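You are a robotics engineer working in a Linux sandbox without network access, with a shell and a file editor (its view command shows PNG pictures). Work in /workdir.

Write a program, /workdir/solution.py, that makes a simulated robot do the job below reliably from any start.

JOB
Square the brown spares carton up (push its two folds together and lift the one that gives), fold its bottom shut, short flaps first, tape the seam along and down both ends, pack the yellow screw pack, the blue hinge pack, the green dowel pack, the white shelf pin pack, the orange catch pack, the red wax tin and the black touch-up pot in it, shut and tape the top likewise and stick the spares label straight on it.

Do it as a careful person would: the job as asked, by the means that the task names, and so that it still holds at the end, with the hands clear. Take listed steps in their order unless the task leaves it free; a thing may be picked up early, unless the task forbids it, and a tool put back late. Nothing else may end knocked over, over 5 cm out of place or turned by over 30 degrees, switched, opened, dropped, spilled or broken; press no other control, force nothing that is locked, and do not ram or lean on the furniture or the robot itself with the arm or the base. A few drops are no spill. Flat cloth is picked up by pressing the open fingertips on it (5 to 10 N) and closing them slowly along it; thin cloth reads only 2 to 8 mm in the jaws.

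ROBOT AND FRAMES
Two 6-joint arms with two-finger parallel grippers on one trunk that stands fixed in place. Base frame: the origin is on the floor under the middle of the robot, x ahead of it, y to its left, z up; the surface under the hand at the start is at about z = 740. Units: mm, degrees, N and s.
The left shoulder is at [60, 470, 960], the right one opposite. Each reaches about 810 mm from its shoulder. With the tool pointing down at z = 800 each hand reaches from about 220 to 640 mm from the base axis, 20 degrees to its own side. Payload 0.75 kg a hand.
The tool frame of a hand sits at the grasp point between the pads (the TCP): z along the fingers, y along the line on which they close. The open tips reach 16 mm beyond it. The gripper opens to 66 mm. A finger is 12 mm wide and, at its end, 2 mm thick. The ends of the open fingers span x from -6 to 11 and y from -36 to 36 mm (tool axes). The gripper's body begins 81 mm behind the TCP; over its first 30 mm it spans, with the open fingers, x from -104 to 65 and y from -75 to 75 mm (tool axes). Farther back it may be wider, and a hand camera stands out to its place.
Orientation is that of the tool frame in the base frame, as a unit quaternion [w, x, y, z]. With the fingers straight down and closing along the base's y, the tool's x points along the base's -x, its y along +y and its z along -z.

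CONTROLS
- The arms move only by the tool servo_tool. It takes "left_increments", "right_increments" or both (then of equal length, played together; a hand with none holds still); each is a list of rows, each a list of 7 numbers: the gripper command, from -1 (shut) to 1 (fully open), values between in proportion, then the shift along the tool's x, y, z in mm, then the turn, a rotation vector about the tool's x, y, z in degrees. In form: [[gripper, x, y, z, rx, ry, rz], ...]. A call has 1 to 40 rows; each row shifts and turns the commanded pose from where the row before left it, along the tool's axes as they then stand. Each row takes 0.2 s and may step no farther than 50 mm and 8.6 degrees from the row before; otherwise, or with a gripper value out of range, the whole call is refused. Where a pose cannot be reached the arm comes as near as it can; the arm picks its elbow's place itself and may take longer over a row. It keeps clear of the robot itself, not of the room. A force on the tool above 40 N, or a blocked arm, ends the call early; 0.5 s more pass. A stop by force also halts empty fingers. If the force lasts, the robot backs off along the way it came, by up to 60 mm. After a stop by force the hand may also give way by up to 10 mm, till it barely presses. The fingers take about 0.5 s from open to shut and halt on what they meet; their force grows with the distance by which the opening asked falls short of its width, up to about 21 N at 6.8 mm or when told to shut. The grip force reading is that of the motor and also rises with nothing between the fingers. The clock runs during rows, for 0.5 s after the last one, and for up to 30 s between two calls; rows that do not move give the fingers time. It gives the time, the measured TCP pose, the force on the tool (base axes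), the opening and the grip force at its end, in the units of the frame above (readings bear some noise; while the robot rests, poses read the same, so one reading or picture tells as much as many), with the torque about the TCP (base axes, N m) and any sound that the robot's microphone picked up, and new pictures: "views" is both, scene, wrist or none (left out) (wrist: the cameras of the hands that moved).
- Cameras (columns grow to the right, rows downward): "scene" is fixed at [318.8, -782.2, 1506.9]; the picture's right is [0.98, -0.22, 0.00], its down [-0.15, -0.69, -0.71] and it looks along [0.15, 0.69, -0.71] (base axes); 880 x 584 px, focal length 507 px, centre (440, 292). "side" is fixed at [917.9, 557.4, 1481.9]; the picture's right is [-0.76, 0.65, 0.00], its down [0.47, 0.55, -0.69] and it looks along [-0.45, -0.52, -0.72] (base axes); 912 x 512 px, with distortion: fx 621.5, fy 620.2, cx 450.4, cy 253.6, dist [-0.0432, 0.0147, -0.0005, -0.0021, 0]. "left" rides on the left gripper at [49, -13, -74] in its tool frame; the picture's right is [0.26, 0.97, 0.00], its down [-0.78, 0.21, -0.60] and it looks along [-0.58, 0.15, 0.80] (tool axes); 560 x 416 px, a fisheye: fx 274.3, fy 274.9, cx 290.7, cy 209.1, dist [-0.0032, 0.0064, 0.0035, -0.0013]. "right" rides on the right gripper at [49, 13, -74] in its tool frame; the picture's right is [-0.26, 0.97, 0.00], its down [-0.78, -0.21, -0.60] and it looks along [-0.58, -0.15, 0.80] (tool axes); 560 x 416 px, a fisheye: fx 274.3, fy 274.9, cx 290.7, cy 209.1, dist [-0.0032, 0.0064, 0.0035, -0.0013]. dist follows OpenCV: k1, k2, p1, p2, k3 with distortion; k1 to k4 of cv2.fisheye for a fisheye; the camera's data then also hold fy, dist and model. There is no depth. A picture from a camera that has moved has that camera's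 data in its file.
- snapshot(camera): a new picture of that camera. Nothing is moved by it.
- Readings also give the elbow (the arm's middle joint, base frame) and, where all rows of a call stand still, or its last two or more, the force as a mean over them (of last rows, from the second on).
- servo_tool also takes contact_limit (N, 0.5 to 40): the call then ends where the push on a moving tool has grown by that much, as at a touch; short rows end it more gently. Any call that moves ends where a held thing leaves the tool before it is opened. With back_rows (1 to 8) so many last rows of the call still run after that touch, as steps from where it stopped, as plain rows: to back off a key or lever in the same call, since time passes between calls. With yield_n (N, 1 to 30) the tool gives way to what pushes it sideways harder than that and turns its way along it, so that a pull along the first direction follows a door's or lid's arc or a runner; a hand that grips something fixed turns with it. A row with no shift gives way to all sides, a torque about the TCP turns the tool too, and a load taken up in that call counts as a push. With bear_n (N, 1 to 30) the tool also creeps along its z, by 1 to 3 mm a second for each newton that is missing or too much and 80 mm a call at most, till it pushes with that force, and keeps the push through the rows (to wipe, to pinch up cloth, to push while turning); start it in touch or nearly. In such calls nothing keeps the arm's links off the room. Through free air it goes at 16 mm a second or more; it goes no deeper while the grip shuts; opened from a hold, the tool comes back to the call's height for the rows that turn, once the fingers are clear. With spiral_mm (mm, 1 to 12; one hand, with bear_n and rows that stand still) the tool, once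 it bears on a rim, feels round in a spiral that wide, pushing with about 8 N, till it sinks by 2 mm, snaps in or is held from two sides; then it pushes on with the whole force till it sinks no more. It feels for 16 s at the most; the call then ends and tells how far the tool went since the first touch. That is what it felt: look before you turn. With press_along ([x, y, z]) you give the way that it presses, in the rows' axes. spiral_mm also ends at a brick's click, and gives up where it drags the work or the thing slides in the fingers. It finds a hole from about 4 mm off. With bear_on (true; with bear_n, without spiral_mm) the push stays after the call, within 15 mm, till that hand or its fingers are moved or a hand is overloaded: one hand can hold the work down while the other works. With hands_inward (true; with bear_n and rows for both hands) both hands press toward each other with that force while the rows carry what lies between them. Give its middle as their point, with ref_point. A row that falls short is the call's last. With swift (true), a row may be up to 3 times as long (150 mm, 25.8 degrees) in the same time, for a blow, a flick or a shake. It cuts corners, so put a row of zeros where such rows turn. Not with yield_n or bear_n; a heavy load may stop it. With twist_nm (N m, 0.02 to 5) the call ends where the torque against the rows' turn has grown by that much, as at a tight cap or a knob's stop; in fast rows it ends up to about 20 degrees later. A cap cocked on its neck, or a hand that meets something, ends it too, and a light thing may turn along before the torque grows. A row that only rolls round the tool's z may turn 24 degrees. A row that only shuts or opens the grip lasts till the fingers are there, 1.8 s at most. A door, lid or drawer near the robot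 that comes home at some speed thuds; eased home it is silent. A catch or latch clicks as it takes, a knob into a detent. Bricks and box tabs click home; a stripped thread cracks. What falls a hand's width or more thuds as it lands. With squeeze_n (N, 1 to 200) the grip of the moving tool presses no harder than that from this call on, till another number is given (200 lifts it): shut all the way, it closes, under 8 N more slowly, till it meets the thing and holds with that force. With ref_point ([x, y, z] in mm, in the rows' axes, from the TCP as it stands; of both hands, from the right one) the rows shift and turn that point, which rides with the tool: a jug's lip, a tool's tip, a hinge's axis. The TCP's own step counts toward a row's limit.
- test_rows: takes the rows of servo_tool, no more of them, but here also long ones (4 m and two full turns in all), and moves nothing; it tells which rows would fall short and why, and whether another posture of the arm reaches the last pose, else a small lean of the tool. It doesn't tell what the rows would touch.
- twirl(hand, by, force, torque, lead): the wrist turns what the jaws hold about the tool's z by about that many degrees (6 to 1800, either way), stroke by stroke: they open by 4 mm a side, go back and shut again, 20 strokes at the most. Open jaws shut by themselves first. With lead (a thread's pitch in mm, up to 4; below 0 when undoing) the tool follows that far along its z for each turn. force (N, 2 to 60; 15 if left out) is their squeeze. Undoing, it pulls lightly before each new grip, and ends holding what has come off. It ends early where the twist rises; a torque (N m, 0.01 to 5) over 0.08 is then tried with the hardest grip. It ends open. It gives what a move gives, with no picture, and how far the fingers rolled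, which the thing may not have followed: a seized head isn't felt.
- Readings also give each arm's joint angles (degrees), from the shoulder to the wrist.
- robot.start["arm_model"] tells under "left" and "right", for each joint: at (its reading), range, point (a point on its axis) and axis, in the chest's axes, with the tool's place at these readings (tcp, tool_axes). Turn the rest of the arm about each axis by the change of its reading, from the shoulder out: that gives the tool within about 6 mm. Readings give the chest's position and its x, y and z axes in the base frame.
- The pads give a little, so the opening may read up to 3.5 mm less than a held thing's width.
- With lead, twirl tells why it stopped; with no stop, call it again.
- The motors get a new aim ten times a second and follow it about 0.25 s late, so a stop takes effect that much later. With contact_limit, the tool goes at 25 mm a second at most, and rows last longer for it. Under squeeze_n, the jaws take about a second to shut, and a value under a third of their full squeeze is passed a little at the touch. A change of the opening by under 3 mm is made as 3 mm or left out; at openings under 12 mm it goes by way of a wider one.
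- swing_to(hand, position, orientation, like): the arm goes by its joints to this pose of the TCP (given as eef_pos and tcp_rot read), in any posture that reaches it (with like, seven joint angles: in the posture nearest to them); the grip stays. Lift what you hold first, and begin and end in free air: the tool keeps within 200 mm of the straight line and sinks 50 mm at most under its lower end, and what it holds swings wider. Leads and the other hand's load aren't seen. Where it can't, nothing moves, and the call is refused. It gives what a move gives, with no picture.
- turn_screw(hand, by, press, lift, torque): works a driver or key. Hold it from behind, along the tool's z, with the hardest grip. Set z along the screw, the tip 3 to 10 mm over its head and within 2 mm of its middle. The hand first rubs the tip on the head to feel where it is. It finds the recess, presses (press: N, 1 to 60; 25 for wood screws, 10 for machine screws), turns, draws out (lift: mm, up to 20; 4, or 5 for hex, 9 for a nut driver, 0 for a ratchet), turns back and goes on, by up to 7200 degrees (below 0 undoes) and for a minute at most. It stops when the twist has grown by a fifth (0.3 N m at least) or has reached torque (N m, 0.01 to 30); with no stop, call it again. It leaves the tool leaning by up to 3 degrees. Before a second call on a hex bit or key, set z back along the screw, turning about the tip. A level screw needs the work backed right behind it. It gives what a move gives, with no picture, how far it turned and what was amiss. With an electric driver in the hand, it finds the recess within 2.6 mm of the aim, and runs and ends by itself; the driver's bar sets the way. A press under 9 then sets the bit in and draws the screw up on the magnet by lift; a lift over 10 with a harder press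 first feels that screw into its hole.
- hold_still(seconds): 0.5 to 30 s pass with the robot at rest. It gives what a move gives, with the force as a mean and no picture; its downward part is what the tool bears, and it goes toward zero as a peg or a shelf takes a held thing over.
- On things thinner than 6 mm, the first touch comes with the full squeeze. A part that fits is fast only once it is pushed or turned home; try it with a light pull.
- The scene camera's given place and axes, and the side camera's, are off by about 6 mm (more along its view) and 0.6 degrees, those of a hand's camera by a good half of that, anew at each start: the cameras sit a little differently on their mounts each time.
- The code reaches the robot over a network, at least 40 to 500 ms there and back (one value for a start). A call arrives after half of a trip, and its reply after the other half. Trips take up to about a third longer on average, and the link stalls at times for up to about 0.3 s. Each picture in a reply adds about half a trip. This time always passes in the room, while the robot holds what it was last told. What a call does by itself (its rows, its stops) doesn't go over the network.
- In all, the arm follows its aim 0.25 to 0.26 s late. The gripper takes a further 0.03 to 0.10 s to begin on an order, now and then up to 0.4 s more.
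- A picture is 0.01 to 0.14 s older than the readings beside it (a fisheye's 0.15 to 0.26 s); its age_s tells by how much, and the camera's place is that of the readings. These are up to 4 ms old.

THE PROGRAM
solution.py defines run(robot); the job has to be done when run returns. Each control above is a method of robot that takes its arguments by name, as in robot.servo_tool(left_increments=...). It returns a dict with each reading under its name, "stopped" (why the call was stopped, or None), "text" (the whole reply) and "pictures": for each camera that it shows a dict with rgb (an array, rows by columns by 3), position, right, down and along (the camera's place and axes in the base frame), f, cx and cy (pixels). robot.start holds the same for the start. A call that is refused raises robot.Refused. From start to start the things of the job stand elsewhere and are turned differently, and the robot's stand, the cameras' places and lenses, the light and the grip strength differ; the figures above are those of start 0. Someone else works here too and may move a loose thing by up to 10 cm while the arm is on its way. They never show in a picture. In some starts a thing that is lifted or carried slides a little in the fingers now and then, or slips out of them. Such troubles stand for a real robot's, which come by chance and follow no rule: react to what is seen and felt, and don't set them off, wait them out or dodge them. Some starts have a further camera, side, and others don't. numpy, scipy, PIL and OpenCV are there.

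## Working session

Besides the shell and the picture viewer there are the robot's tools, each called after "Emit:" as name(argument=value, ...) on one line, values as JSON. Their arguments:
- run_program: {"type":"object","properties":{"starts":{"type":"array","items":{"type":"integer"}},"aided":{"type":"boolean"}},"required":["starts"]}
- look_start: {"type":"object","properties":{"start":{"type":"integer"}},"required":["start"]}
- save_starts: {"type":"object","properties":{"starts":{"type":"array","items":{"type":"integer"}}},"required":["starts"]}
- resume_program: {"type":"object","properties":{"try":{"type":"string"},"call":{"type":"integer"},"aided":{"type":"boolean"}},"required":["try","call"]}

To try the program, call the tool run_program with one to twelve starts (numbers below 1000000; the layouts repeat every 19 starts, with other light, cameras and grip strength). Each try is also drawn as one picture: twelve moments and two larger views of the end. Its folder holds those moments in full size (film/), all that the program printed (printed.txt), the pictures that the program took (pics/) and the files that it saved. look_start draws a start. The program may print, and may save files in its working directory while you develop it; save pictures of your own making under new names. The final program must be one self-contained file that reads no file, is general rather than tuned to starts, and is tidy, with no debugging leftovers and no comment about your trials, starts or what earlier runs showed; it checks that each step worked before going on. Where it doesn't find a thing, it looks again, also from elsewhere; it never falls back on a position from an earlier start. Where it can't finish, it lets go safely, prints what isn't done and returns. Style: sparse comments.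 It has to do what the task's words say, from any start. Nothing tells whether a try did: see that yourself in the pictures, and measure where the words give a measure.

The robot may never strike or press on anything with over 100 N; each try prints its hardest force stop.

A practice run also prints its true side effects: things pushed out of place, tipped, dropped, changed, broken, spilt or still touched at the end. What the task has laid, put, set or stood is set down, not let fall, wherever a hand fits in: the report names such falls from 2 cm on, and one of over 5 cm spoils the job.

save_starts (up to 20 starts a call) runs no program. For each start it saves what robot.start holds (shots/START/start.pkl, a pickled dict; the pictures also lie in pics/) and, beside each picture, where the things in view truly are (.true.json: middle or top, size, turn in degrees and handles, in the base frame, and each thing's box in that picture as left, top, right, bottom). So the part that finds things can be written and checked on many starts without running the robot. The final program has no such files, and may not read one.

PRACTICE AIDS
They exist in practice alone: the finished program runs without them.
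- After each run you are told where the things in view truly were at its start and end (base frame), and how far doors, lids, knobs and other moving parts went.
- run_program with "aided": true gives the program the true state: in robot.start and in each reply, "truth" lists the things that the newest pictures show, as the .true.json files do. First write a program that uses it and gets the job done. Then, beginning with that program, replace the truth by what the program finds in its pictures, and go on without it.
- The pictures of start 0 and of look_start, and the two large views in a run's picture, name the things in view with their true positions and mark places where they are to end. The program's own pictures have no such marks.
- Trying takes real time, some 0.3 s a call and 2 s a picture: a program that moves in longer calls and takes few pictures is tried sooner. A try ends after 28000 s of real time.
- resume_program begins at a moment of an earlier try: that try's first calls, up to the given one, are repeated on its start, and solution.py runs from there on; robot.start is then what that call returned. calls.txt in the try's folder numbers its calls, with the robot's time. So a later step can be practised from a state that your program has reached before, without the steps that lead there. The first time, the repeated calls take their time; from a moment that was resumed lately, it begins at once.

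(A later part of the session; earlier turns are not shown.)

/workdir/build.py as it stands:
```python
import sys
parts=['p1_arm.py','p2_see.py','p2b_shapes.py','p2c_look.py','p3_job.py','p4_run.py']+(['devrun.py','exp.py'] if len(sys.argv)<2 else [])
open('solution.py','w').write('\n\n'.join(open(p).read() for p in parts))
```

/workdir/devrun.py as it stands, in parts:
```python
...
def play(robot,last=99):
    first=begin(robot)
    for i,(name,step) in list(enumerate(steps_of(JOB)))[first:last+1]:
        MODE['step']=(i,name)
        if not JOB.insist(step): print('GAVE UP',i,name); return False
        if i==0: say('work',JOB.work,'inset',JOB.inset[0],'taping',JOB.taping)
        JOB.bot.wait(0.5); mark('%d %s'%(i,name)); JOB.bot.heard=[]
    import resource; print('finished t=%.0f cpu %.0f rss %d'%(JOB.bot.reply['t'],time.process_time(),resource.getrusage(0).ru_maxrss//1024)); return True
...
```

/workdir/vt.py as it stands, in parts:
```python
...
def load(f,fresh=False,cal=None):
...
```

```bash
cd /workdir && cat > exp.py <<'E'
def run(robot):
    if int(os.getcwd().split('start')[-1])%2: robot.start['pictures'].pop('side',0)
    play(robot)
E
cp exp.py exp_batch.py
python build.py; cat p2_see.py
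```

```text
# ---------------------------------------------------------------- cameras

TABLE_RGB = vec(106, 136, 118)
# ranges of hue, saturation and brightness, once the table has been balanced to its own colour
COLOURS = {'table': (95, 180, 0.1, 0.4, 45, 230), 'card': (22, 45, 0.22, 0.57, 50, 999), 'tape': (26, 44, 0.57, 1, 70, 999),
           'yellow': (38, 66, 0.48, 1, 55, 999), 'orange': (11, 28, 0.52, 1, 110, 999), 'red': (-20, 11, 0.35, 1, 70, 999),
           'green': (110, 155, 0.42, 1, 60, 999), 'blue': (200, 240, 0.35, 1, 70, 999), 'white': (0, 360, 0, 0.17, 135, 999),
           'black': (0, 360, 0, 1, 0, 68), 'robot': (0, 360, 0, 0.25, 0, 95), 'slate': (180, 260, 0, 0.4, 0, 140)}


def block(p, R, low, high, flare=(0, 0, 0, 0)):
    """A solid as six planes; its sides (-x, -y, +x, +y) may flare out behind its front face."""
    A = np.vstack([-np.eye(3), np.eye(3)])
    A[[0, 1, 3, 4], 2] = flare
    b = np.r_[np.negative(low), high] + A[:, 2] * high[2] * [1, 1, 0, 1, 1, 0]
    return A @ R.T, b + A @ R.T @ p


def robot_solids(h, q, width):
    p, R, axes, points = chain(h, q)
    w = width / 2
    solids = [block(p, R, (-9, w - 2, -75), (13, w + 6, 19), (0.42, 0, 0.42, 0.5)),
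              block(p, R, (-9, -w - 6, -75), (13, 2 - w, 19), (0.42, 0.5, 0.42, 0)),
              block(p, R, (-36, -80, -110), (26, 80, -68)), block(p, R, (-120, -35, -150), (0, 35, -85))]
    for a, b in zip((points[0] - 130 * Z, points[0], points[2], points[3]), (points[0], points[2], points[3], p - 105 * R[:, 2])):
        solids.append(block(a, frame(b - a, y=axes[1]), (-50, -55, -45), (50, 55, norm(b - a) + 45 * (len(solids) < 7))))
    return solids


class View:
    """A picture, with the camera's pose corrected by what the calibration has found."""

    def __init__(self, bot, name, picture):
        self.name, self.rgb = name, picture['rgb']
        self.told = vec(*picture['position']), frame(picture['along'], x=vec(*picture['right']))
        self.f, self.c = vec(picture['f'], picture.get('fy', picture['f'])), vec(picture['cx'], picture['cy'])
        self.k, self.fisheye = picture.get('dist', np.zeros(5)), picture.get('model') == 'fisheye'
        self.arms = {h: (arm.q, arm.width) for h, arm in bot.arm.items()}
        self.gain, self.masks = bot.gain[name], {}
        self.locate(bot)

    def balanced(self):
        return cv2.GaussianBlur(self.rgb * np.float32(self.gain), (0, 0), 0.6)

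    @cached_property
    def tones(self):
        return cv2.transform(np.log(self.balanced() + 25), np.array([[0.3, 0.5, 0.2], [1.5, -1.5, 0], [0, -1.5, 1.5]]))

    def colour(self, names):
        if names not in self.masks:
            h, s, v = cv2.split(cv2.cvtColor(self.balanced(), cv2.COLOR_RGB2HSV))
            self.masks[names] = np.any([((h - h0) % 360 <= h1 - h0) & (s0 <= s) & (s <= s1) & (v0 <= v) & (v <= v1)
                                        for h0, h1, s0, s1, v0, v1 in map(COLOURS.get, names.split())], 0).astype(np.float32)
        return self.masks[names]

    def locate(self, bot, extra=0):
        p, R = self.told
        if self.name in HANDS:
            q = self.arms[self.name][0]
            (p0, R0), (p1, R1) = fk(self.name, q), bot.arm[self.name].pose(q)
            p, R = p1 + R1 @ R0.T @ (p - p0), R1 @ R0.T @ R
        fix = bot.mount[self.name] + extra
        self.p, self.R = p + R @ fix[:3], R @ spin(fix[3:])
        self.solids = [s for h, (q, width) in self.arms.items() for s in robot_solids(h, q + bot.arm[h].offset, width)]

    def pixel(self, P):
        v, k = (P - self.p) @ self.R, self.k
        if self.fisheye:
            r = np.hypot(v[..., 0], v[..., 1]) + 1e-9
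            t = np.arctan2(r, v[..., 2])
            u = v[..., :2] * (t * np.polyval([k[3], k[2], k[1], k[0], 1], np.minimum(t * t, 2)) / r)[..., None]
        else:
            x, y = np.moveaxis(v[..., :2] / np.maximum(v[..., 2:], 1), -1, 0)
            r2 = np.minimum(x * x + y * y, 2)
            g = np.polyval([k[4], k[1], k[0], 1], r2) + 2 * (k[2] * y + k[3] * x)
            u = np.stack([x * g + k[3] * r2, y * g + k[2] * r2], -1)
        return u * self.f + self.c

    def framed(self, u):
        x, y, (rows, columns, _) = u[..., 0], u[..., 1], self.rgb.shape
        inside = (x > 3) & (y > 3) & (x < columns - 4) & (y < rows - 4)
        return inside & ((x - self.c[0]) ** 2 + (y - self.c[1]) ** 2 < 272 ** 2) if self.fisheye else inside

    def shows(self, P, solids=(), now=True):
        """Tells which points are in the picture and hidden neither by the robot nor by these solids."""
        seen, rays = self.framed(self.pixel(P)).ravel() | (not now), np.float32(P - self.p).reshape(-1, 3).T
        for A, b in (*self.solids * now, *solids):
            room = np.float32(b - A @ self.p)[:, None]
            if room.min() < 0:
                rate = np.float32(A) @ rays + 1e-9
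                t = room / rate
                seen &= np.where(rate < 0, t, 0).max(0) >= np.where(rate > 0, t, 0.995).min(0).clip(None, 0.995)
        return seen.reshape(P.shape[:-1])

    def sample(self, image, u):
        flat = u.reshape(-1, 2).astype(np.float32)
        flat = np.resize(flat, (len(flat) // 1000 + 1, 1000, 2))
        values = cv2.remap(image, flat, None, cv2.INTER_LINEAR, borderMode=cv2.BORDER_REPLICATE)
        return values.reshape(-1, *image.shape[2:])[:u.size // 2].reshape(u.shape[:-1] + image.shape[2:])


def plane(xs, ys, z):
    return np.stack(np.broadcast_arrays(xs[:, None], ys, z), -1).astype(float)


def smooth(image, mask, sigma):
    return cv2.GaussianBlur(image * mask, (0, 0), sigma) / (cv2.GaussianBlur(mask, (0, 0), sigma) + 1e-4)


def ground(view, P, seen, sigma, outlines):
    """The table as seen from straight above, either its outlines against the card or its own mottle, and a weight."""
    u, size = view.pixel(P), P[1, 0, 0] - P[0, 0, 0]
    table, card, grey = np.moveaxis(view.sample(view.layers, u), -1, 0)
    if outlines:
        mask = (table + card) * seen
        return smooth(table / (table + card + 1e-3), mask, sigma / size), cv2.GaussianBlur(mask, (0, 0), sigma / size) ** 2 * seen
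    mask = cv2.erode(np.float32(table > 0.9) * seen, np.ones((3, 3)))
    image = smooth(grey, mask, sigma / size) - smooth(grey, mask, 3 * sigma / size)
    return image, cv2.GaussianBlur(mask, (0, 0), 2 * sigma / size) ** 4 * mask


def camera_moves(bot, views):
    """How each view's place and axes change with the unknowns: joint offsets, the stand, the mounts and each view's own play."""
    n, names = len(views), list(bot.mount)
    moves = np.zeros((n, 6, 3 + len(names) + n, 6))
    for i, v in enumerate(views):
        for k in (3 + names.index(v.name), i - n):
            moves[i, :3, k, :3], moves[i, 3:, k, 3:] = v.R, np.radians(v.R)
        if v.name in HANDS:
            _, _, axes, points = chain(v.name, v.arms[v.name][0] + bot.arm[v.name].offset)
            moves[i, :, HANDS.index(v.name)] = np.radians(np.c_[np.cross(axes, v.p - points), axes].T)
            moves[i, :3, 2, :3], moves[i, :, 2, 3:] = np.eye(3), np.radians(np.c_[np.cross(np.eye(3), v.p - CHEST), np.eye(3)].T)
    return moves.reshape(6 * n, -1)


def compare(views, P, seen, sigma, outlines):
    """The normal equations for moving the views onto their common picture of the table, and how like the others each is."""
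    size = P[1, 0, 0] - P[0, 0, 0]
    images, W = np.stack([ground(v, P, m, sigma, outlines) for v, m in zip(views, seen)], 1)
    for w, v in zip(W, views):
        w *= np.minimum(1, v.f[0] * (v.p[2] - TABLE) ** 0.5 * np.linalg.norm(P - v.p, axis=-1) ** -1.5 / 0.5) ** 2
    error = (images - (W * images).sum(0) / (W.sum(0) + 1e-9)) ** 2
    noise = (W * error).sum() / (W - W * W / (W.sum(0) + 1e-9)).sum()
    for w, e in zip(W, error):
        w /= noise + smooth(e, w, 4 * sigma / size)
    mean, shared = (W * images).sum(0) / (W.sum(0) + 1e-9), (W > 0.1 * W.max(0) + 1e-6).sum(0) > 1
    shared &= cv2.erode(np.uint8(shared), np.ones((3, 3))) > 0
    slope, images, W = np.stack(np.gradient(mean, size), -1)[shared], images[:, shared], W[:, shared] * np.float32((size / sigma) ** 2 / 30)
    J, H, g = np.zeros((len(views), 6, len(slope)), np.float32), [], []
    for i, (v, w) in enumerate(zip(views, W)):
        ray = P[shared] - v.p
        rise = np.c_[slope, -(slope * ray[:, :2]).sum(1) / ray[:, 2]]
        j = np.c_[rise, np.cross(ray, rise)].T
        J[i] = j * w
        H.append(J[i] @ j.T)
        g.append(J[i] @ (images[i] - mean[shared]))
    J = J.reshape(6 * len(views), -1)
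    J /= np.sqrt(W.sum(0))
    rest = ((W * images).sum(0) - W * images) / (W.sum(0) - W + 1e-9)
    W *= W.sum(0) > 1.1 * W
    likeness = (W * images * rest).sum(1) / np.sqrt((W * images ** 2).sum(1) * (W * rest ** 2).sum(1) + 1e-12)
    return block_diag(*H) - J @ J.T, np.ravel(g), likeness


def calibrate(bot, views):
    """Finds the joints' offsets and the cameras' true mounts that make all views of the table agree."""
    n, names = len(views), list(bot.mount)
    doubt = np.ravel([(2, 0.7, 0.7, 4, 4, 4)] * 2 + [(3, 3, 1, 0.4, 0.4, 0.4)]
                     + [vec(5, 5, 9, 0.6, 0.6, 0.6) * (0.55 if k in HANDS else 1) for k in names] + [(0.4, 0.4, 0.4, 0.06, 0.06, 0.06)] * n)
    x = np.array([bot.left.offset, bot.right.offset, bot.left.stand, *bot.mount.values(), *np.zeros((n, 6))])
    for v in views:
        v.layers = cv2.GaussianBlur(np.dstack([v.colour('table'), v.colour('card'), np.log(v.rgb.mean(-1, np.float32) + 10)]), (0, 0), 0.9)
        v.masks.clear()
    for size, sigma, outlines, rounds in ((12, 36, True, 4), (8, 14, True, 4), (6, 8, False, 5), (4, 4, False, 5), (3, 2.5, False, 4)):
        P = plane(np.arange(230, 1000, size), np.arange(-650, 600, size), TABLE + 5 * outlines)
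        seen = [v.shows(P) & (np.linalg.norm(P - v.p, axis=-1) < 2.6 * (v.p[2] - TABLE)) for v in views]
        for _ in range(rounds):
            (H, g, likeness), moves = compare(views, P, seen, sigma, outlines), camera_moves(bot, views)
            x += np.linalg.solve(moves.T @ H @ moves + np.diag(doubt ** -2), moves.T @ g - x.ravel() / doubt ** 2).reshape(-1, 6)
            bot.left.offset, bot.right.offset, bot.left.stand, bot.right.stand = x[[0, 1, 2, 2]]
            bot.mount.update(zip(names, x[3:]))
            for v, extra in zip(views, x[-n:]):
                v.locate(bot, extra)
    DBG.update(likeness=likeness)
    return {name: np.median([s for s, v in zip(likeness, views) if v.name == name]) for name in names}


def balance(bot, views):
    table = plane(np.arange(310, 680, 5), np.arange(-500, 500, 5), TABLE)
    for name in bot.gain:
        own = [v for v in views if v.name == name]
        green = np.vstack([v.sample(v.rgb, u)[v.sample(v.colour('table'), u) > 0.99] for v in own for u in [v.pixel(table[v.shows(table)])]])
        if len(green) > 100:
            bot.gain[name] = TABLE_RGB / np.median(green, 0)
        for v in own:
            v.gain, v.masks = bot.gain[name], {}


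# ---------------------------------------------------------------- finding things

class Shape:
    """How a thing should look: short pieces of its edges, coloured spots on its faces, and solids that hide them."""

    def __init__(self, p, R, size, colours):
        self.p, self.R, self.size, self.colours = p, R, size, colours
        self.edges, self.spots, self.solids = np.zeros((0, 2, 3)), {}, []

    def line(self, *corners):
        at = np.vstack([corners[0], *(steps(a, b, self.size) for a, b in zip(corners, corners[1:]))]) @ self.R.T + self.p
        self.edges = np.vstack([self.edges, np.stack([at[:-1], at[1:]], 1)])

    def paint(self, colour, spots):
        self.spots[colour] = np.vstack([*self.spots.get(colour, []), np.reshape(spots, (-1, 3)) @ self.R.T + self.p])

    def surround(self, colour, o, e, f):
        self.paint(colour, [o + s * e + t * f for s in np.linspace(-1, 1, 9) for t in np.linspace(-1, 1, 9) if max(abs(s), abs(t)) == 1])

    def frame(self, o, e, f, colour=None):
        """A rectangle about o with the half sides e and f."""
        self.line(o - e - f, o + e - f, o + e + f, o - e + f, o - e - f)
        if colour:
            s, t = (np.linspace(-1, 1, 2 * int(norm(d) / self.size + 1.5) + 1)[1::2] for d in (e, f))
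            self.paint(colour, o + s[:, None, None] * e + t[:, None] * f)

    def panel(self, o, e, f, colour=None):
        self.frame(o, e, f, colour)
        half = vec(norm(e) - 0.5, norm(f) - 0.5, 0.1)
        self.solids.append(block(self.p + self.R @ o, self.R @ frame(np.cross(e, f), x=e), -half, half))

    def box(self, o, half, colour, top=None):
        for i, s in ((0, 1), (0, -1), (1, 1), (1, -1), (2, 1)):
            n, e, f = np.roll(np.diag(half), -i, 0)
            self.panel(o + s * n, e, f, top if i == 2 else colour)

    def drum(self, o, radius, height, colour, top=None):
        """An upright cylinder below the point o."""
        around = np.array([rot(Z, a)[0] for a in np.arange(0, 361, 20)])
        self.line(*o + radius * around)
        if top:
            self.paint(top, o + radius * np.vstack([0.75 * around[::2], 0.4 * around[::3]]))
        if height:
            self.line(*o + radius * around - height * Z)
            self.paint(colour, [o + radius * around - k * height * Z for k in (0.3, 0.7)])
            A = np.vstack([around, Z, -Z]) @ self.R.T
            self.solids.append((A, A @ (self.p + self.R @ o) + np.r_[np.full(len(around), radius - 1), 0, height]))


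def search(model, x, views, shift, turn):
    """Slides and turns the shape over the table to where its colours agree best with the pictures."""
    x, size = vec(*x), min(model(x).size * 1.3, max(3, shift / 8))
    grid = plane(*[np.arange(-shift, shift + 1, size)] * 2, 0).reshape(-1, 1, 3)
    maps = [{c: cv2.blur(np.maximum(v.colour(c), 0.4 * v.colour('robot')), (3, 3)) for c in model(x).spots} for v in views]
    best = (-1,)
    for yaw in np.linspace(-turn, turn, 1 + 2 * int(np.ceil(turn / max(3, turn / 4)))):
        shape, score = model(np.r_[x[:2], x[2] + yaw, x[3:]]), 0
        for c, spots in shape.spots.items():
            hits, count = np.full(len(grid), 0.3), 1
            for v, seen in zip(views, maps):
                P = spots[v.shows(spots, shape.solids, shift < 50)]
                u = v.pixel(P[::len(P) // (30 if shift > 50 else 120) + 1] + grid)
                weight = 1e5 / max(norm(shape.p - v.p), 300) ** 2
                hits, count = hits + weight * np.where(v.framed(u), v.sample(seen[c], u), 0.4).sum(1), count + weight * u.shape[1]
            score = score + np.log(0.05 + hits / count) / len(shape.spots)
        score = np.exp(score) - 0.05 - 0.01 * (np.linalg.norm(grid[:, 0], axis=1) / shift + abs(yaw) / (turn + 1))
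        best = max(best, (score.max(), *grid[score.argmax(), 0, :2], yaw))
    x[:3] += best[1:]
    return (x, best[0]) if size == 3 else search(model, x, views, min(24, 2 * size), turn / 5)


def ridges(view, shape, offsets):
    """For each visible piece of edge, the strength of the picture's edges along its normal, where one side has the thing's colour."""
    seen = view.shows(shape.edges.mean(1), shape.solids)
    u, normal = view.pixel(shape.edges[seen].mean(1)), np.diff(view.pixel(shape.edges[seen]), axis=1)[:, 0, ::-1] * (1, -1)
    length = np.linalg.norm(normal, axis=1)[:, None]
    normal /= length
    at = u[:, None] + offsets[:, None] * normal[:, None]
    along, side = normal[:, None, ::-1] * (1.5, -1.5), normal[:, None] * 0.8
    slope = np.linalg.norm(sum(view.sample(view.tones, at + side + k * along) - view.sample(view.tones, at - side + k * along)
                               for k in (-1, 0, 1)), axis=-1) / 3
    own, robot = view.colour(shape.colours), view.colour('robot') * ('black' not in shape.colours)
    fits = np.maximum(view.sample(own, at + 3 * side), view.sample(own, at - 3 * side))
    clear = 1 - np.maximum(view.sample(robot, at + 4 * side), view.sample(robot, at - 4 * side))
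    peak = (slope == maximum_filter1d(slope, 7)) & (slope > 0.04) & view.framed(at)
    return peak * fits * clear * slope / (slope + 0.1) * np.minimum(length / 3, 1), seen, u, normal


def support(shape, views):
    """Edges that are found count for the shape, and missing ones against it unless the dark robot lies next to them."""
    total = 0
    for v in views:
        strength, _, u, normal = ridges(v, shape, np.arange(-6, 6.1, 0.5))
        dark = np.maximum(*(v.sample(v.colour('robot'), u + k * normal) for k in (-4, 4)))
        total += (strength[:, 4:-4].max(1) - 0.25 * (1 - dark)).sum()
    return total


def scan(model, x, views, k, values):
    """Tries one parameter over its whole range."""
    tries = [np.r_[x[:k], value, x[k + 1:]] for value in (x[k], *values)]
    return tries[np.argmax([support(model(y), views) + 6 * (y is tries[0]) for y in tries])]


def fit(model, x, spread, views):
    """Moves the shape's parameters till its edges lie on the pictures' edges; also gives the share that do."""
    x, start, free = vec(*x), vec(*x), np.flatnonzero(spread)
    spread = vec(*spread)[free]
    for width, blur in ((18, 1.8), (9, 1.2), (5, 0.8)):
        shape, offsets, J, S = model(x), np.arange(-width, width, 1 / 3), [], []
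        moved = np.array([model(x + 0.01 * e).edges.mean(1) for e in np.eye(len(x))[free]])
        for v in views:
            strength, seen, u, normal = ridges(v, shape, offsets)
            J.append(((v.pixel(moved[:, seen]) - u) * normal).sum(-1).T / 0.01)
            S.append(strength)
        J, S, dx = np.vstack(J), np.vstack(S), np.zeros(len(free))
        soft = np.pad(gaussian_filter1d(S, 3 * blur), ((0, 0), (1, 1)))
        for k in [*range(len(free))] * 2 * (width > 5):
            tries = np.linspace(-1, 1, 61) * spread[k] * width / 18
            cells = ((J @ dx)[:, None] + J[:, k, None] * (tries - dx[k]) + width) * 3 + 1.5
            score = np.take_along_axis(soft, cells.clip(0, soft.shape[1] - 1).astype(int), 1).sum(0)
            dx[k] = tries[(score - 1e-3 * np.abs(tries) / spread[k]).argmax()]
        for _ in range(12):
            near = S * np.exp(-0.5 * ((offsets - (J @ dx)[:, None]) / blur) ** 2)
            weight, found = near.max(1), offsets[near.argmax(1)]
            dx = np.linalg.solve(J.T * weight @ J + np.diag(4 / spread ** 2), J.T @ (weight * found) + (start - x)[free] * 4 / spread ** 2)
        x[free] += dx
    DBG.update(n=len(weight), sd=np.sqrt(np.diag(np.linalg.inv(J.T * weight @ J + np.diag(4 / spread ** 2)))))
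    return x, (weight > 0.15).sum() / (len(weight) + 10)


DBG = {}
```

```bash
cd /workdir && cat p2b_shapes.py p2c_look.py
```

```text
# ---------------------------------------------------------------- the things

LONG, WIDE, HIGH_WALL, FLAP, CARD = 122.0, 87.0, 101.0, 87.0, 3.5  # half sizes between mid-planes; wall, flap, thickness
RIM = {'bottom': TABLE + 186.5, 'top': TABLE + 103}  # height of the long flaps' creases with that end up
BOARD, FLOOR, FEEDER, HANDLE = TABLE + 9, TABLE + 7.5, TABLE + 84, TABLE + 38
# size, and the size of the white label on top
SPARES = {'yellow screw pack': ((72, 48, 35), (63, 36)), 'blue hinge pack': ((76, 44, 26), (67, 33)),
          'green dowel pack': ((68, 45, 40), (60, 33)), 'white shelf pin pack': ((56, 40, 30), (49, 30)),
          'orange catch pack': ((64, 40, 28), (57, 29)), 'red wax tin': ((52, 52, 24), (45, 45)),
          'black touch-up pot': ((42, 42, 40), (34, 34))}


class Place:
    """Level axes: a along a thing (a carton's toward the right hand's end), b across it."""

    def __init__(self, pose, z):
        self.pose, self.o, self.R = vec(*pose[:3]), vec(pose[0], pose[1], z), rot(Z, pose[2])
        self.a, self.b, self.yaw = self.R[:, 0], self.R[:, 1], pose[2]

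    def at(self, *v):
        return self.o + self.R @ vec(*v)


class Carton(Place):
    """x holds the pose, the shear and the angles of the left and right short flap and the near and far long one, 0 straight, 90 shut."""

    def __init__(self, x, end, lying):
        super().__init__(x, TABLE if lying else RIM[end])
        self.x, self.end, self.lying = vec(*x), end, lying
        self.shear, self.short, self.long, self.flat = self.x[3], self.x[4:6], self.x[6:], x[3] < 15

    def but(self, pose=None, shear=90, short=None, long=None, end=None, lying=False):
        flaps = [old if new is None else [new] * 2 for old, new in ((self.short, short), (self.long, long))]
        return Carton(np.r_[self.pose if pose is None else pose, shear, flaps[0], flaps[1]], end or self.end, lying)

    def shape(self, x):
        return flat_shape(x) if self.flat else carton_shape(x, self.end, self.lying)


def flat_shape(x):
    """The folded carton, placed by the middle of the wall that lies on the table."""
    shape = Shape(vec(x[0], x[1], TABLE), rot(Z, x[2]), 10, 'card')
    for s in (-1, 1):
        shape.line(vec(47, 50 * s, 12), vec(47, 133.5 * s, 12), vec(-118, 133.5 * s, 8), vec(-118, 50 * s, 8))
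        shape.line(vec(51, 50 * s, 13), vec(51, 137.5 * s, 13), vec(286, 137.5 * s, 12), vec(286, 50 * s, 12))
    shape.line(vec(-121, -47, 6), vec(-121, 47, 6))
    shape.line(vec(289, -47, 11), vec(289, 47, 11))
    shape.paint('card', plane(np.linspace(-112, 280, 17), np.linspace(-127, 127, 11), 11))
    shape.surround('table', 84 * X, 215 * X, 150 * Y)
    return shape


def carton_shape(x, end, lying):
    """The carton with that end up or, if it lies, toward the robot."""
    shear, flaps = x[3], x[4:]
    across, R = vec(cs(shear), sn(shear), 0), rot(Z, x[2])
    shape = Shape(vec(x[0], x[1], TABLE), R, 12, 'card tape')
    shape.surround('table', 0 * Z, 150 * X, (150 if lying else 112) * Y)
    if lying:
        shape.R = R @ rot(X, 90)
        shape.p = shape.p + shape.R @ (WIDE * across + vec(0, CARD, HIGH_WALL) / 2)
    else:
        shape.p = vec(x[0], x[1], RIM[end])
    sides = [(s * LONG * X, across, s * np.cross(across, Z), WIDE, 4) for s in (-1, 1)] + [(s * WIDE * across, X, s * Y, LONG, 0) for s in (-1, 1)]
    for (middle, along, out, half, drop), angle in zip(sides, flaps):
        wall = middle + out * CARD / 2
        depth = HIGH_WALL + (2 if end == 'top' else -drop)
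        shape.panel(wall - Z * (depth + drop) / 2, along * (half + CARD / 2), Z * (depth - drop) / 2, 'card tape')
        up = (Z * cs(angle) - out * sn(angle)) * FLAP / 2
        shape.panel(middle - Z * drop + up, along * (half - 4), up, 'card tape')
        if end == 'bottom':
            shape.panel(wall - Z * (depth + FLAP / 2 - 0.75), along * (half - 4), Z * (FLAP / 2 - 0.75), 'card tape')
    return shape


def spare_shape(x, name):
    """One of the spares standing upright: x holds its pose and the height of its foot."""
    (length, width, height), label = SPARES[name]
    colour = name.split()[0]
    shape = Shape(vec(x[0], x[1], x[3]), rot(Z, x[2]), 6, colour + ' white')
    shape.surround('card table', 0 * Z, X * (length / 2 + 7), Y * (width / 2 + 7))
    if length == width:
        shape.drum(Z * height, length / 2, height, colour)
        shape.drum(Z * height, label[0] / 2, 0, None, 'white')
    else:
        half = vec(length, width, height) / 2
        for s in (-1, 1):
            shape.panel(half * (s, 0, 1), half * Y, half * Z, colour)
            shape.panel(half * (0, s, 1), half * X, half * Z)
        shape.panel(Z * height, half * X, half * Y)
        shape.frame(Z * height, X * label[0] / 2, Y * label[1] / 2, 'white')
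        shape.surround(colour, Z * height, X * (label[0] + length) / 4, Y * (label[1] + width) / 4)
    return shape


def label_shape(x):
    shape = Shape(vec(x[0], x[1], x[3]), rot(Z, x[2]), 6, 'white')
    shape.frame(0 * Z, 57 * X, 38 * Y, 'white')
    shape.surround('card tape robot black slate', 0 * Z, 68 * X, 49 * Y)
    return shape


def gun_shape(p, R):
    shape = Shape(p, R, 8, 'red tape black')
    shape.drum(vec(131, 29, 25), 37.7, 0, None, 'red')
    shape.drum(vec(131, 29, 25), 54.6, 48, 'tape')
    shape.drum(vec(236, -30, 29.5), 12, 0, None, 'black')
    shape.box(8 * X, vec(64, 11.5, 14), 'red', 'red')
    return shape


def lying_gun(x):
    return gun_shape(vec(x[0], x[1], HANDLE), rot(Z, x[2]))
# ---------------------------------------------------------------- looking

NO_FORCE = np.zeros(3)
# poses of the left hand for the calibration (position, azimuth, lean, roll); the right hand mirrors them
TOUR = ((320, 390, 1050, -50, 40, 20), (480, 480, 960, -110, 50, -100), (290, 500, 1080, -60, 40, -120), (280, 230, 940, 40, 10, 130),
        (510, 190, 940, 60, 30, 70), (380, -50, 970, -20, 55, 110), (550, -20, 920, -40, 40, -30), (490, 70, 930, -110, 30, 150),
        (340, -140, 970, -110, 55, -90), (260, 70, 1000, -80, 60, -110))
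REST = {'left': (vec(330, 400, 1060), tool(-30, 10), 1, NO_FORCE), 'right': (vec(300, -440, 1060), tool(15, 10), 1, NO_FORCE)}


def shoot(bot, cameras):
    bot.views = [View(bot, name, bot.robot.snapshot(camera=name)['pictures'][name]) for name in cameras]
    return bot.views


def withdraw(bot, posts=REST):
    """Raises the hands clear of the work and takes them to these waypoints."""
    bot.go({h: (np.r_[bot.arm[h].aim[0][:2], max(bot.arm[h].aim[0][2], min(posts[h][0][2], 1050))], None, None, NO_FORCE) for h in posts},
           posts, hold=2)


def rest(bot):
    """Swings the hands to rest; a right wrist that is flipped over is first taken to where it has room to turn back."""
    if bot.right.goal[4] < 0:
        bot.move('right', nip(Place((250, -265, -22), 950), 0, grip=None))
    for h in HANDS:
        try:
            bot.flip(h, *REST[h][:2], False)
        except bot.robot.Refused:
            withdraw(bot, {h: REST[h]})


def let_go(bot):
    """Opens the jaws a little, backs the hands out of the work and takes them to rest."""
    arms = bot.arm.items()
    with suppress(Stuck):
        bot.go({h: (None, None, min(1, (arm.width + 12) / 33 - 1) if arm.width > 1 else -1, NO_FORCE) for h, arm in arms}, hold=4)
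    for back, up in ((20, 5), (20, 10), (0, 50), (0, 50), (0, 50), (0, 50)):
        for h, arm in arms:
            if arm.p[2] < (1040 if arm.q[4] > 0 else 900):
                with suppress(Stuck):
                    bot.move(h, bot.shifted(h, up * Z - back * arm.R[:, 2]), step=12)
    rest(bot)


def get_bearings(bot):
    for h, arm in bot.arm.items():
        bot.swing(h, arm.q)
    views = []
    for shift in (0, -20):
        withdraw(bot)
        views += shoot(bot, [name for name in bot.mount if name not in HANDS])
        for h in HANDS:
            for x, y, z, azimuth, lean, roll in TOUR:
                s = -SIDE[h]
                bot.move(h, (vec(x, y * s, z - shift), tool(azimuth * s, lean + shift / 4, roll * s), 1), hold=3)
                views += shoot(bot, [h])
            withdraw(bot, {h: REST[h]})
        balance(bot, views)
        agreed = calibrate(bot, views)
        bot.fixed = [name for name in bot.mount if name not in HANDS and agreed[name] > 0.5]
        for arm in bot.arm.values():
            arm.p, arm.R = arm.pose(arm.q)
        if min(agreed[h] for h in HANDS) > 0.5:
            return views
    raise Stuck('the cameras could not be calibrated')


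def lookout(target, azimuth, tilt, far):
    R = tool(azimuth + 180, tilt - 20)
    return target + far * rot(Z, azimuth) @ vec(sn(tilt), 0, cs(tilt)) - R @ vec(49, 0, -74), R, 1, NO_FORCE


def around(target, hands=HANDS):
    return [{h: lookout(target, 15 - (85 + turn) * SIDE[h], tilt, 460) for h in hands} for turn, tilt in ((0, 50), (30, 35))]


def above(h, target, far=330):
    return [{h: lookout(target, 180 + turn * SIDE[h], 25, far + more)} for turn, more in ((20, 0), (60, 70))]


def place(model, x, spread, views, shift, turn):
    """Fits the pose from where it is expected, from where the colours put it and from round there; the best supported one wins."""
    y = search(model, x, views, shift, turn * (spread[2] > 0))[0]
    starts = x, y, *(np.r_[y[:2] + 16 * rot(Z, y[2] + a)[:2, 0], y[2:]] for a in (0, 90, 180, 270))
    return max((fit(model, start, spread[:3], views)[0] for start in starts), key=lambda x: support(model(x), views))


def match(model, guess, spread, views, shift, turn, ranges=()):
    """Gives how well the shape agrees with the pictures, in colours and edges, and its parameters."""
    x = y = place(model, guess, spread, views, shift, turn)
    for k, values in ranges:
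        y = scan(model, y, views, k, values)
    if (y != x).any():
        x = place(model, y, spread, views, 24, 6)
    x, sharp = fit(model, x, spread, views)
    return search(model, x, views, 4, 0)[1] * sharp, tuple(x)


def find(bot, what, model, guess, spread, posts, cameras=(), ranges=()):
    """Looks for a thing near where it should be and farther off, then from elsewhere."""
    for post in posts:
        with suppress(Stuck):
            withdraw(bot, post)
            views = shoot(bot, {*post, *cameras})
            score, x = max(match(model, guess, spread, views, shift, turn, ranges) for shift, turn in ((24, 6), (150, 40)))
            DBG.update(agree=score, sharp=0)
            if score > 0.22:
                return vec(*x)
    raise Stuck(f'the {what} was not found')


def confirm(bot, what, model, x, cameras, turn=4):
    """A last look from close by, in case the thing was moved meanwhile. A place that a new search has just found again is trusted."""
    views = shoot(bot, cameras)
    y = place(model, x, (8, 8, turn), views, 110, 24)
    here, there = support(model(fit(model, x, (3, 3, turn / 2), views)[0]), views), support(model(y), views)
    DBG.update(here=here, there=there, off=norm(y[:2] - x[:2]))
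    if norm(y[:2] - x[:2]) > 9 and (here < 5 or there > here + 8) and norm(np.subtract(x[:2], bot.doubted)) > 6:
        bot.doubted = x[:2]
        raise Stuck(f'the {what} seems to have moved')


def approach(bot, C, *ways, **options):
    bot.go(*ways, **options)
    confirm(bot, 'carton', C.shape, C.x, (*HANDS, *bot.fixed))


def see_carton(bot, C, unsure='', hands=HANDS):
    """Finds the carton about where and how C has it. Its shear and its short or long flaps may be unsure."""
    if C.flat and not unsure:
        x = find(bot, 'flat carton', flat_shape, C.x, (10, 10, 5), around(C.at(84, 0, 20)), bot.fixed)
        return Carton(x, C.end, True)
    ranges = [(3, range(3, 120, 6))] * ('shear' in unsure)
    ranges += [(k, range(-70, 100, 9)) for name, pair in (('long', (6, 7)), ('short', (4, 5))) if name in unsure for k in pair]
    spread = (12, 12, 5, 1.5, 0, 0, 4, 4) if min(C.long) > 80 else (12, 12, 5, 5, 15, 15, 15, 15)
    x = find(bot, 'carton', lambda x: carton_shape(x, C.end, C.lying), C.x, spread,
             around(C.o + Z * (70 if C.lying else -30), hands), (*HANDS, *bot.fixed), ranges)
    return Carton(x, C.end, C.lying)


def taped(bot, C, tail):
    """Tells, from the last look and one more, whether a band unlike the card runs along the seam and so far down both ends."""
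    views = bot.views
    withdraw(bot, around(C.o - 30 * Z)[1])
    views += shoot(bot, HANDS)
    solids = C.shape(np.r_[C.pose, [90] * 5]).solids
    ends = [s * (125 + down) for s in (-1, 1) for down in (np.arange(8, 24, 3), tail - np.arange(0, 7, 2))]
    for part in (*ends, np.arange(-115, 116, 10)):
        P = np.array([[C.at(np.clip(a, -125, 125), b, min(3, 125 - abs(a))) for b in (-42, -11, 11, 42)] for a in part])
        contrast = np.full(len(P), -1.0)
        for v in views:
            tones = v.sample(v.tones, v.pixel(P)) * (0.5, 1, 1)
            step = np.linalg.norm(tones[:, 1:3] - tones[:, ::3], axis=-1).min(1)
            contrast = np.where(v.shows(P, solids).all(1), np.maximum(contrast, step), contrast)
        DBG.setdefault('tape', []).append(contrast)
        if (contrast > 0.1).sum() < 0.7 * (contrast >= 0).sum():
            return False
    return True


def see_label(bot, L):
    return Place(find(bot, 'label', label_shape, (*L.pose, L.o[2]), (6, 6, 8), above('right', L.o, 280)), L.o[2])


def see_gun(bot, G):
    return Place(find(bot, 'tape gun', lying_gun, G.pose, (8, 8, 5), above('right', G.at(90, 0, 0))), HANDLE)


def see_spare(bot, name, P, posts):
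    """Finds one of the spares, on the board or, if card does not show round it, on the table."""
    model, spread = partial(spare_shape, name=name), (6, 6, 8 * ('pack' in name))
    x, view = find(bot, name, model, (*P.pose, P.o[2]), (*spread, 5), posts), bot.views[0]
    z = TABLE if view.sample(view.colour('table'), view.pixel(model(x).spots['card table'])).mean() > 0.6 else BOARD
    return Place(fit(model, (*x[:3], z), spread, bot.views)[0], z)


class Room:
    """How far each spot of the table lies from the things on it, the flat carton aside."""

    def __init__(self, views, C):
        P = plane(np.arange(170, 700, 3), np.arange(-400, 320, 3), TABLE)
        free = sum(v.sample(v.colour('table'), v.pixel(P)) * v.shows(P) for v in views) > 0.9
        ends = [np.argmax(column) for column in free.T]
        self.edge = 170 + 3 * np.percentile(ends, 25)
        free |= (np.abs((P - C.at(84, 0, 0)) @ C.R) < (211, 144, 1)).all(-1) | (P[..., 0] < self.edge + 15)
        self.gap = 3 * cv2.distanceTransform(cv2.medianBlur(free.astype(np.uint8), 5), cv2.DIST_L2, 5)

    def about(self, pose, a, b):
        """The least gap round a rectangle."""
        P = plane(np.linspace(*a, 30), np.linspace(*b, 30), 0) @ rot(Z, pose[2]).T + pose
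        return self.gap[((P[..., 0] - 168.5) // 3).astype(int).clip(0), ((P[..., 1] + 401.5) // 3).astype(int)].min()


def locate_spares(bot, names, target, spots, z=BOARD):
    """Tells which of these spares stand near the spots, and where."""
    views, found = [], {}
    for post in above('left', target, 400):
        withdraw(bot, post)
        views += shoot(bot, ['left'])
    for name in names:
        score, x = max(match(partial(spare_shape, name=name), (*spot, -90, z), (6, 6, 8 * ('pack' in name)), views, 100, 90) for spot in spots)
        DBG.setdefault('spares', {})[name] = score, x
        if score > 0.2:
            found[name] = Place(x, z)
    DBG['views'] = views
    return found
```

Emit:
resume_program(try="072_start136", call=350, aided=true)

```text
start 136: the program ran to its end; ended at 1588 s after 364 calls; force stops 0; side effects: none; picture: runs/074_start136/film.png
truly, at the start (base frame, mm): brown spares carton middle [455.0, 18.0, 742.0], turned -92.0 degrees; yellow screw pack middle [612.0, 329.0, 766.0], turned 90.0 degrees; brown spares carton inside top [411.0, 19.0, 828.0], turned -92.0 degrees; blue hinge pack middle [606.0, 229.0, 762.0], turned 83.0 degrees; green dowel pack middle [532.0, 334.0, 769.0], turned 81.0 degrees; white shelf pin pack middle [526.0, 234.0, 764.0], turned 92.0 degrees; orange catch pack middle [452.0, 339.0, 763.0], turned 88.0 degrees; red wax tin middle [441.0, 240.0, 761.0], turned 86.0 degrees; black touch-up pot middle [372.0, 339.0, 769.0], turned 86.0 degrees; spares label middle [447.0, -498.0, 824.0], turned -85.0 degrees; brown spares carton front bottom flap middle [361.0, 21.0, 742.0], turned to 0.0 degrees (shut 90.0, open 0.0); brown spares carton left bottom flap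 middle [367.0, 56.0, 749.0], turned to 0.0 degrees (shut 90.0, open 0.0); brown spares carton back bottom flap middle [355.0, -149.0, 752.0], turned to 0.0 degrees (shut 90.0, open 0.0); brown spares carton right bottom flap middle [358.0, -184.0, 745.0], turned to -0.0 degrees (shut 90.0, open 0.0); brown spares carton left wall middle [456.0, 53.0, 749.0], turned to 2.0 degrees (shut 90.0, open 0.0); brown spares carton back wall middle [449.0, -152.0, 752.0], turned to 178.0 degrees (shut 90.0, open 0.0)
truly, at the end (base frame, mm): brown spares carton middle [397.0, -55.0, 792.0], turned -28.0 degrees; spares label middle [375.0, -97.0, 845.0], turned -118.0 degrees; label feeder middle [473.0, -496.0, 786.0], turned -84.0 degrees; red carton tape gun middle [441.0, -361.0, 778.0], turned 7.0 degrees; brown spares carton back top flap middle [336.0, -171.0, 843.0], turned to 90.1 degrees (shut 90.0, open 0.0); tape gun board middle [446.0, -428.0, 744.0], turned -85.0 degrees; brown spares carton back wall middle [316.0, -209.0, 792.0], turned to 90.2 degrees (shut 90.0, open 0.0); spares board middle [489.0, 287.0, 744.0], turned 87.0 degrees; brown spares carton right top flap middle [426.0, -169.0, 839.0], turned to 90.0 degrees (shut 90.0, open 0.0); orange work shirt middle [423.0, 630.0, 751.0], its own corners (two of the hem, then the upper outer ends) [[581.0, 675.0, 748.0], [581.0, 583.0, 750.0], [478.0, 530.0, 750.0], [478.0, 731.0, 750.0]], the middle of its top edge [606.0, 630.0, 742.0], 29% lying open; brown spares carton right wall middle [464.0, -189.0, 792.0], turned to 89.8 degrees (shut 90.0, open 0.0); brown spares carton left top flap middle [287.0, -96.0, 839.0], turned to 90.0 degrees (shut 90.0, open 0.0); brown spares carton front top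 flap middle [377.0, -94.0, 843.0], turned to 90.2 degrees (shut 90.0, open 0.0)
truly, parts that move: brown spares carton front bottom flap turns from 90 (shut) to 0 (open) degrees: 0 at the start, -0.4 to 90.3 on the way, 90 at the end; brown spares carton left bottom flap turns from 90 (shut) to 0 (open) degrees: 0 at the start, -0.2 to 141 on the way, 89.7 at the end; brown spares carton back bottom flap turns from 90 (shut) to 0 (open) degrees: 0 at the start, -0.6 to 90.3 on the way, 90 at the end; brown spares carton right bottom flap turns from 90 (shut) to 0 (open) degrees: -0 at the start, -0 to 140.5 on the way, 89.7 at the end; brown spares carton left wall turns from 90 (shut) to 0 (open) degrees: 2 at the start, 2 to 93.4 on the way, 89.8 at the end; brown spares carton back wall turns from 90 (shut) to 0 (open) degrees: 178 at the start, 45 to 178 on the way, 90.2 at the end; brown spares carton left top flap turns from 90 (shut) to 0 (open) degrees: 0 at the start, -85.4 to 135.3 on the way, 90 at the end; brown spares carton front top flap turns from 90 (shut) to 0 (open) degrees: 0 at the start, -85 to 90.3 on the way, 90.2 at the end
resumed 9 yellow /workdir/runs/072_start136/log.pkl 0.4685557720283482
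Trouble: the blue hinge pack seems to have moved.
  at (10, 'blue h') t=798
Trouble: the blue hinge pack was not found.
  at (10, 'blue h') t=853
Trouble: the blue hinge pack was not found.
  at (10, 'blue h') t=898
finished t=1588 cpu 89 rss 192
```

```bash
cd /workdir && cat runs/074_start136/notes.txt | head -80; ls runs/074_start136/looks
```

```text
 795 blue hinge 609 234 -98 749 | e 2 0 0 0 | 0.79
 798 confirm blue hinge -26 50 61
 798 TROUBLE (10, 'blue h') Stuck('the blue hinge pack seems to have moved') [('pack', 'confirm(bot, name, partial(spare_shape, name=name), (*P.pose'), ('confirm', 'try: _confirm(bot,what,model,x,*a)'), ('confirm', "raise Stuck(f'the {what} seems to have moved')")] miss [ 0.5 -0.5  1. ] [3.5 3.3 1.7]
 820 carton 359 -25 -93 90 -47 -47 -50 -46 | e 1 -2 0 1 0 1 -51 1 | 0.60
 831 spares blu 0.15 e54 gre 0.50 e2 whi 0.38 e2 ora 0.42 e2 red 0.67 e3 bla 0.55 e3
 853 spares blu 0.10 e401
 853 TROUBLE (10, 'blue h') Stuck('the blue hinge pack was not found') [('pack', 'check(self.lifted == name and locate_spares(bot, [name], C.o')] miss [ 2.1 -1.8  0.3] [1.5 1.1 2.8]
 865 carton 359 -25 -93 90 -47 -47 -50 -46 | e 2 -2 0 1 0 1 2 1 | 0.60
 876 spares blu 0.15 e69 gre 0.50 e3 whi 0.35 e2 ora 0.37 e3 red 0.60 e3 bla 0.47 e3
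 898 spares blu 0.09 e401
 898 TROUBLE (10, 'blue h') Stuck('the blue hinge pack was not found') [('pack', 'check(self.lifted == name and locate_spares(bot, [name], C.o')] miss [-0.1 -0.1  1.7] [2.2 0.9 2.1]
 910 carton 358 -25 -93 90 -47 -47 -50 -46 | e 1 -2 0 1 0 1 2 1 | 0.59
 920 spares blu 0.30 e1 gre 0.50 e3 whi 0.35 e2 ora 0.41 e2 red 0.45 e2 bla 0.57 e3
 940 blue hinge 583 289 -97 750 | e 2 0 0 1 | 0.76
 945 confirm blue hinge 72 72 0
 972 MARK 10 blue h
 976 green dowe 525 334 -101 746 | e 2 -3 0 -3 | 0.43
 981 confirm green dowe 46 46 0
1005 MARK 11 green 
1013 white shel 529 239 -88 750 | e 3 -1 0 1 | 0.54
1017 confirm white shel 28 28 0
1047 MARK 12 white 
1051 orange cat 455 336 -92 745 | e 3 -3 -1 -4 | 0.36
1055 confirm orange cat 48 48 1
1083 MARK 13 orange
1087 red wax ti 443 235 -90 744 | e 2 -5 0 -5 | 0.70
1091 confirm red wax ti 32 33 4
1116 MARK 14 red wa
1121 black touc 374 335 -90 745 | e 2 -4 0 -4 | 0.56
1125 confirm black touc 33 32 0
1149 MARK 15 black 
1153 carton 358 -25 -93 90 -47 -47 -50 -46 | e 1 -2 0 1 0 1 2 1 | 0.55
1157 MARK 16 look_again
1165 confirm carton 92 92 1
1206 carton 359 -24 -93 89 82 83 -51 -48 | e 2 -1 0 0 0 0 1 -1 | 0.54
1211 MARK 17 short_flaps
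1214 confirm carton 221 222 1
1243 carton 356 -132 -28 91 83 83 -13 -20 | e 3 -1 0 2 1 0 0 1 | 0.57
1247 MARK 18 to_taping
1249 confirm carton 101 102 1
1297 carton 358 -132 -28 91 90 90 91 88 | e 2 -1 0 2 0 0 0 -3 | 0.63
1305 tape gun 351 -386 6 | e 0 -1 -1 | 0.68
1314 confirm tape gun 97 102 1
1341 grip [-8.5 -9.1] 36.1 [-8.6 -9.3 36.1 -0.8] 21.6
1354 grip [-11.8  -9.3] 33.0 [-11.6 -10.3  33.1   0. ] 21.6 rrr
1383 grip [ -9.8 -10.1] 33.6 [-11.4 -10.3  34.2  -1.4] 21.6 rrrrrrrrrr
1456 carton 358 -132 -28 92 90 90 90 88 | e 2 -1 0 2 0 0 0 -2 | 0.51 rs
1461 taped True n6:48 51 n4:50 50 n6:36 36 n4:32 32 n24:34 39
1462 MARK 19 seal
1466 label 448 -499 5 824 | e 1 -1 0 0 | 0.56
1477 confirm label 51 51 0
1530 MARK 20 fetch_label
1576 carton 358 -132 -28 92 90 90 89 88 | e 2 -1 0 2 0 0 -1 -2 | 0.49
1583 label 376 -97 -28 845 | e 1 0 0 0 | 0.49
1588 MARK 21 press_label
001.pkl
002.pkl
003.pkl
004.pkl
005.pkl
006.pkl
007.pkl
008.pkl
009.pkl
010.pkl
011.pkl
012.pkl
013.pkl
014.pkl
015.pkl
016.pkl
017.pkl
018.pkl
019.pkl
020.pkl
021.pkl
022.pkl
023.pkl
024.pkl
025.pkl
026.pkl
027.pkl
028.pkl
029.pkl
030.pkl
031.pkl
032.pkl
```

```bash
cd /workdir && cat vt.py; cat t44.py; python - <<'E'
import pickle,glob
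for f in sorted(glob.glob('runs/074_start136/looks/*.pkl'))[:14]:
    d=pickle.load(open(f,'rb')); print(f[-7:],d['what'],d['t'],[v[0] for v in d['views']])
E
```

```text
"vision test helpers"
import pickle,time,sys,glob,os
for _f in ('p1_arm.py','p2_see.py','p2b_shapes.py','p2c_look.py'): exec(compile(open(_f).read(),_f,'exec'))
np.set_printoptions(precision=1,suppress=True,linewidth=200)
class Rb: pass
def draw(v,shape,W=400,pad=25):
    E=shape.edges; seen=v.shows(E.mean(1),shape.solids); u=v.pixel(E)
    if seen.sum()<3: lo,hi=np.zeros(2,int),np.array(v.rgb.shape[1::-1])
    else:
        lo,hi=u[seen].reshape(-1,2).min(0)-pad,u[seen].reshape(-1,2).max(0)+pad; c=(lo+hi)/2; r=max((hi-lo)[0],(hi-lo)[1]*4/3)/2; lo,hi=c-[r,r*.75],c+[r,r*.75]
    s=W/(hi[0]-lo[0]); im=cv2.warpAffine((255*(v.rgb[...,::-1]/255.)**0.8).astype(np.uint8),np.array([[s,0,-s*lo[0]],[0,s,-s*lo[1]]]),(W,W*3//4),flags=cv2.INTER_CUBIC)
    for a in (u[seen].mean(1)-lo)*s: cv2.circle(im,(int(a[0]*8),int(a[1]*8)),9,(255,255,0),-1,cv2.LINE_AA,3)
    return im
def sheet(ims,cols,lab=None):
    for i,im in enumerate(ims):
        if lab: cv2.putText(im,str(lab[i]),(3,14),0,0.45,(0,255,255),1)
    while len(ims)%cols: ims.append(ims[0]*0)
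    cv2.imwrite('v/a.png',np.vstack([np.hstack(ims[i:i+cols]) for i in range(0,len(ims),cols)]))
def load(f,fresh=False,cal=None):
    d=pickle.load(open(f,'rb')); bot=Rb(); bot.arm={h:Arm(h) for h in HANDS}; bot.left,bot.right=bot.arm.values(); bot.mount,bot.gain=d['mount'],d['gain']
    for h in HANDS: bot.arm[h].offset=d['offset'][h]*(not fresh); bot.arm[h].stand=d.get('stand',np.zeros(6))*(not fresh)
    if fresh: bot.mount={k:np.zeros(6) for k in bot.mount}; bot.gain={k:np.ones(3) for k in bot.mount}
    cal=os.path.dirname(f)+'/../cal.pkl'
    if not fresh and os.path.exists(cal) and '/062_' in f: bot.left.offset,bot.right.offset,bot.left.stand,bot.mount=pickle.load(open(cal,'rb')); bot.right.stand=bot.left.stand
    views=[]
    for name,raw,arms in d['views']:
        for h,(q,w) in arms.items(): a=bot.arm[h]; a.q,a.width=q,w; a.p,a.R=a.pose(q)
        views.append(View(bot,name,{**raw,'rgb':cv2.imdecode(raw['rgb'],1)}))
    return bot,views,d
def looks(pat,what=None):
    for f in sorted(glob.glob(f'runs/{pat}/looks/*.pkl')):
        if what is None or pickle.load(open(f,'rb'))['what'] in what: yield f
"spares: scores of present and absent ones; taped with the long tail"
exec(open('vt.py').read())
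from multiprocessing import Pool
AREA=[(x, y) for x in (280, 450, 620) for y in (230, 410)]
def one(f):
    bot,views,d=load(f); out=[]; t=time.process_time()
    for name in SPARES:
        s,x=max(match(partial(spare_shape,name=name),(*p,-90,BOARD),(6,6,8*('pack' in name)),views,100,90) for p in AREA)
        tr=d['truth'].get(name); on=tr is not None and tr['centre'][1]>130
        out.append('%s%s%.2f%s'%(name[:2],'+' if on else '-',s,'!%d,%d'%x[:2] if on and norm(vec(*x[:2])-tr['centre'][:2])>12 or not on and s>0.25 else ''))
    return f.split('/')[1][9:],len(views),*out,'cpu %.0f'%(time.process_time()-t)
with Pool(2) as p:
    for r in p.map(one,list(looks(sys.argv[1],['spares']))): print(*r)
001.pkl blue hinge pack 794.8 ['left']
002.pkl confirm blue hinge pack 798.5 ['left']
003.pkl trouble 798.5 ['scene', 'right', 'left', 'side']
004.pkl carton 820.4 ['scene', 'left', 'right', 'side']
005.pkl spares 830.9 ['left', 'left']
006.pkl spares 853.0 ['left', 'left']
007.pkl trouble 853.0 ['scene', 'right', 'left', 'side']
008.pkl carton 865.0 ['scene', 'left', 'right', 'side']
009.pkl spares 875.9 ['left', 'left']
010.pkl spares 897.7 ['left', 'left']
011.pkl trouble 897.7 ['scene', 'right', 'left', 'side']
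012.pkl carton 909.7 ['scene', 'left', 'right', 'side']
013.pkl spares 920.3 ['left', 'left']
014.pkl blue hinge pack 940.2 ['left']
```

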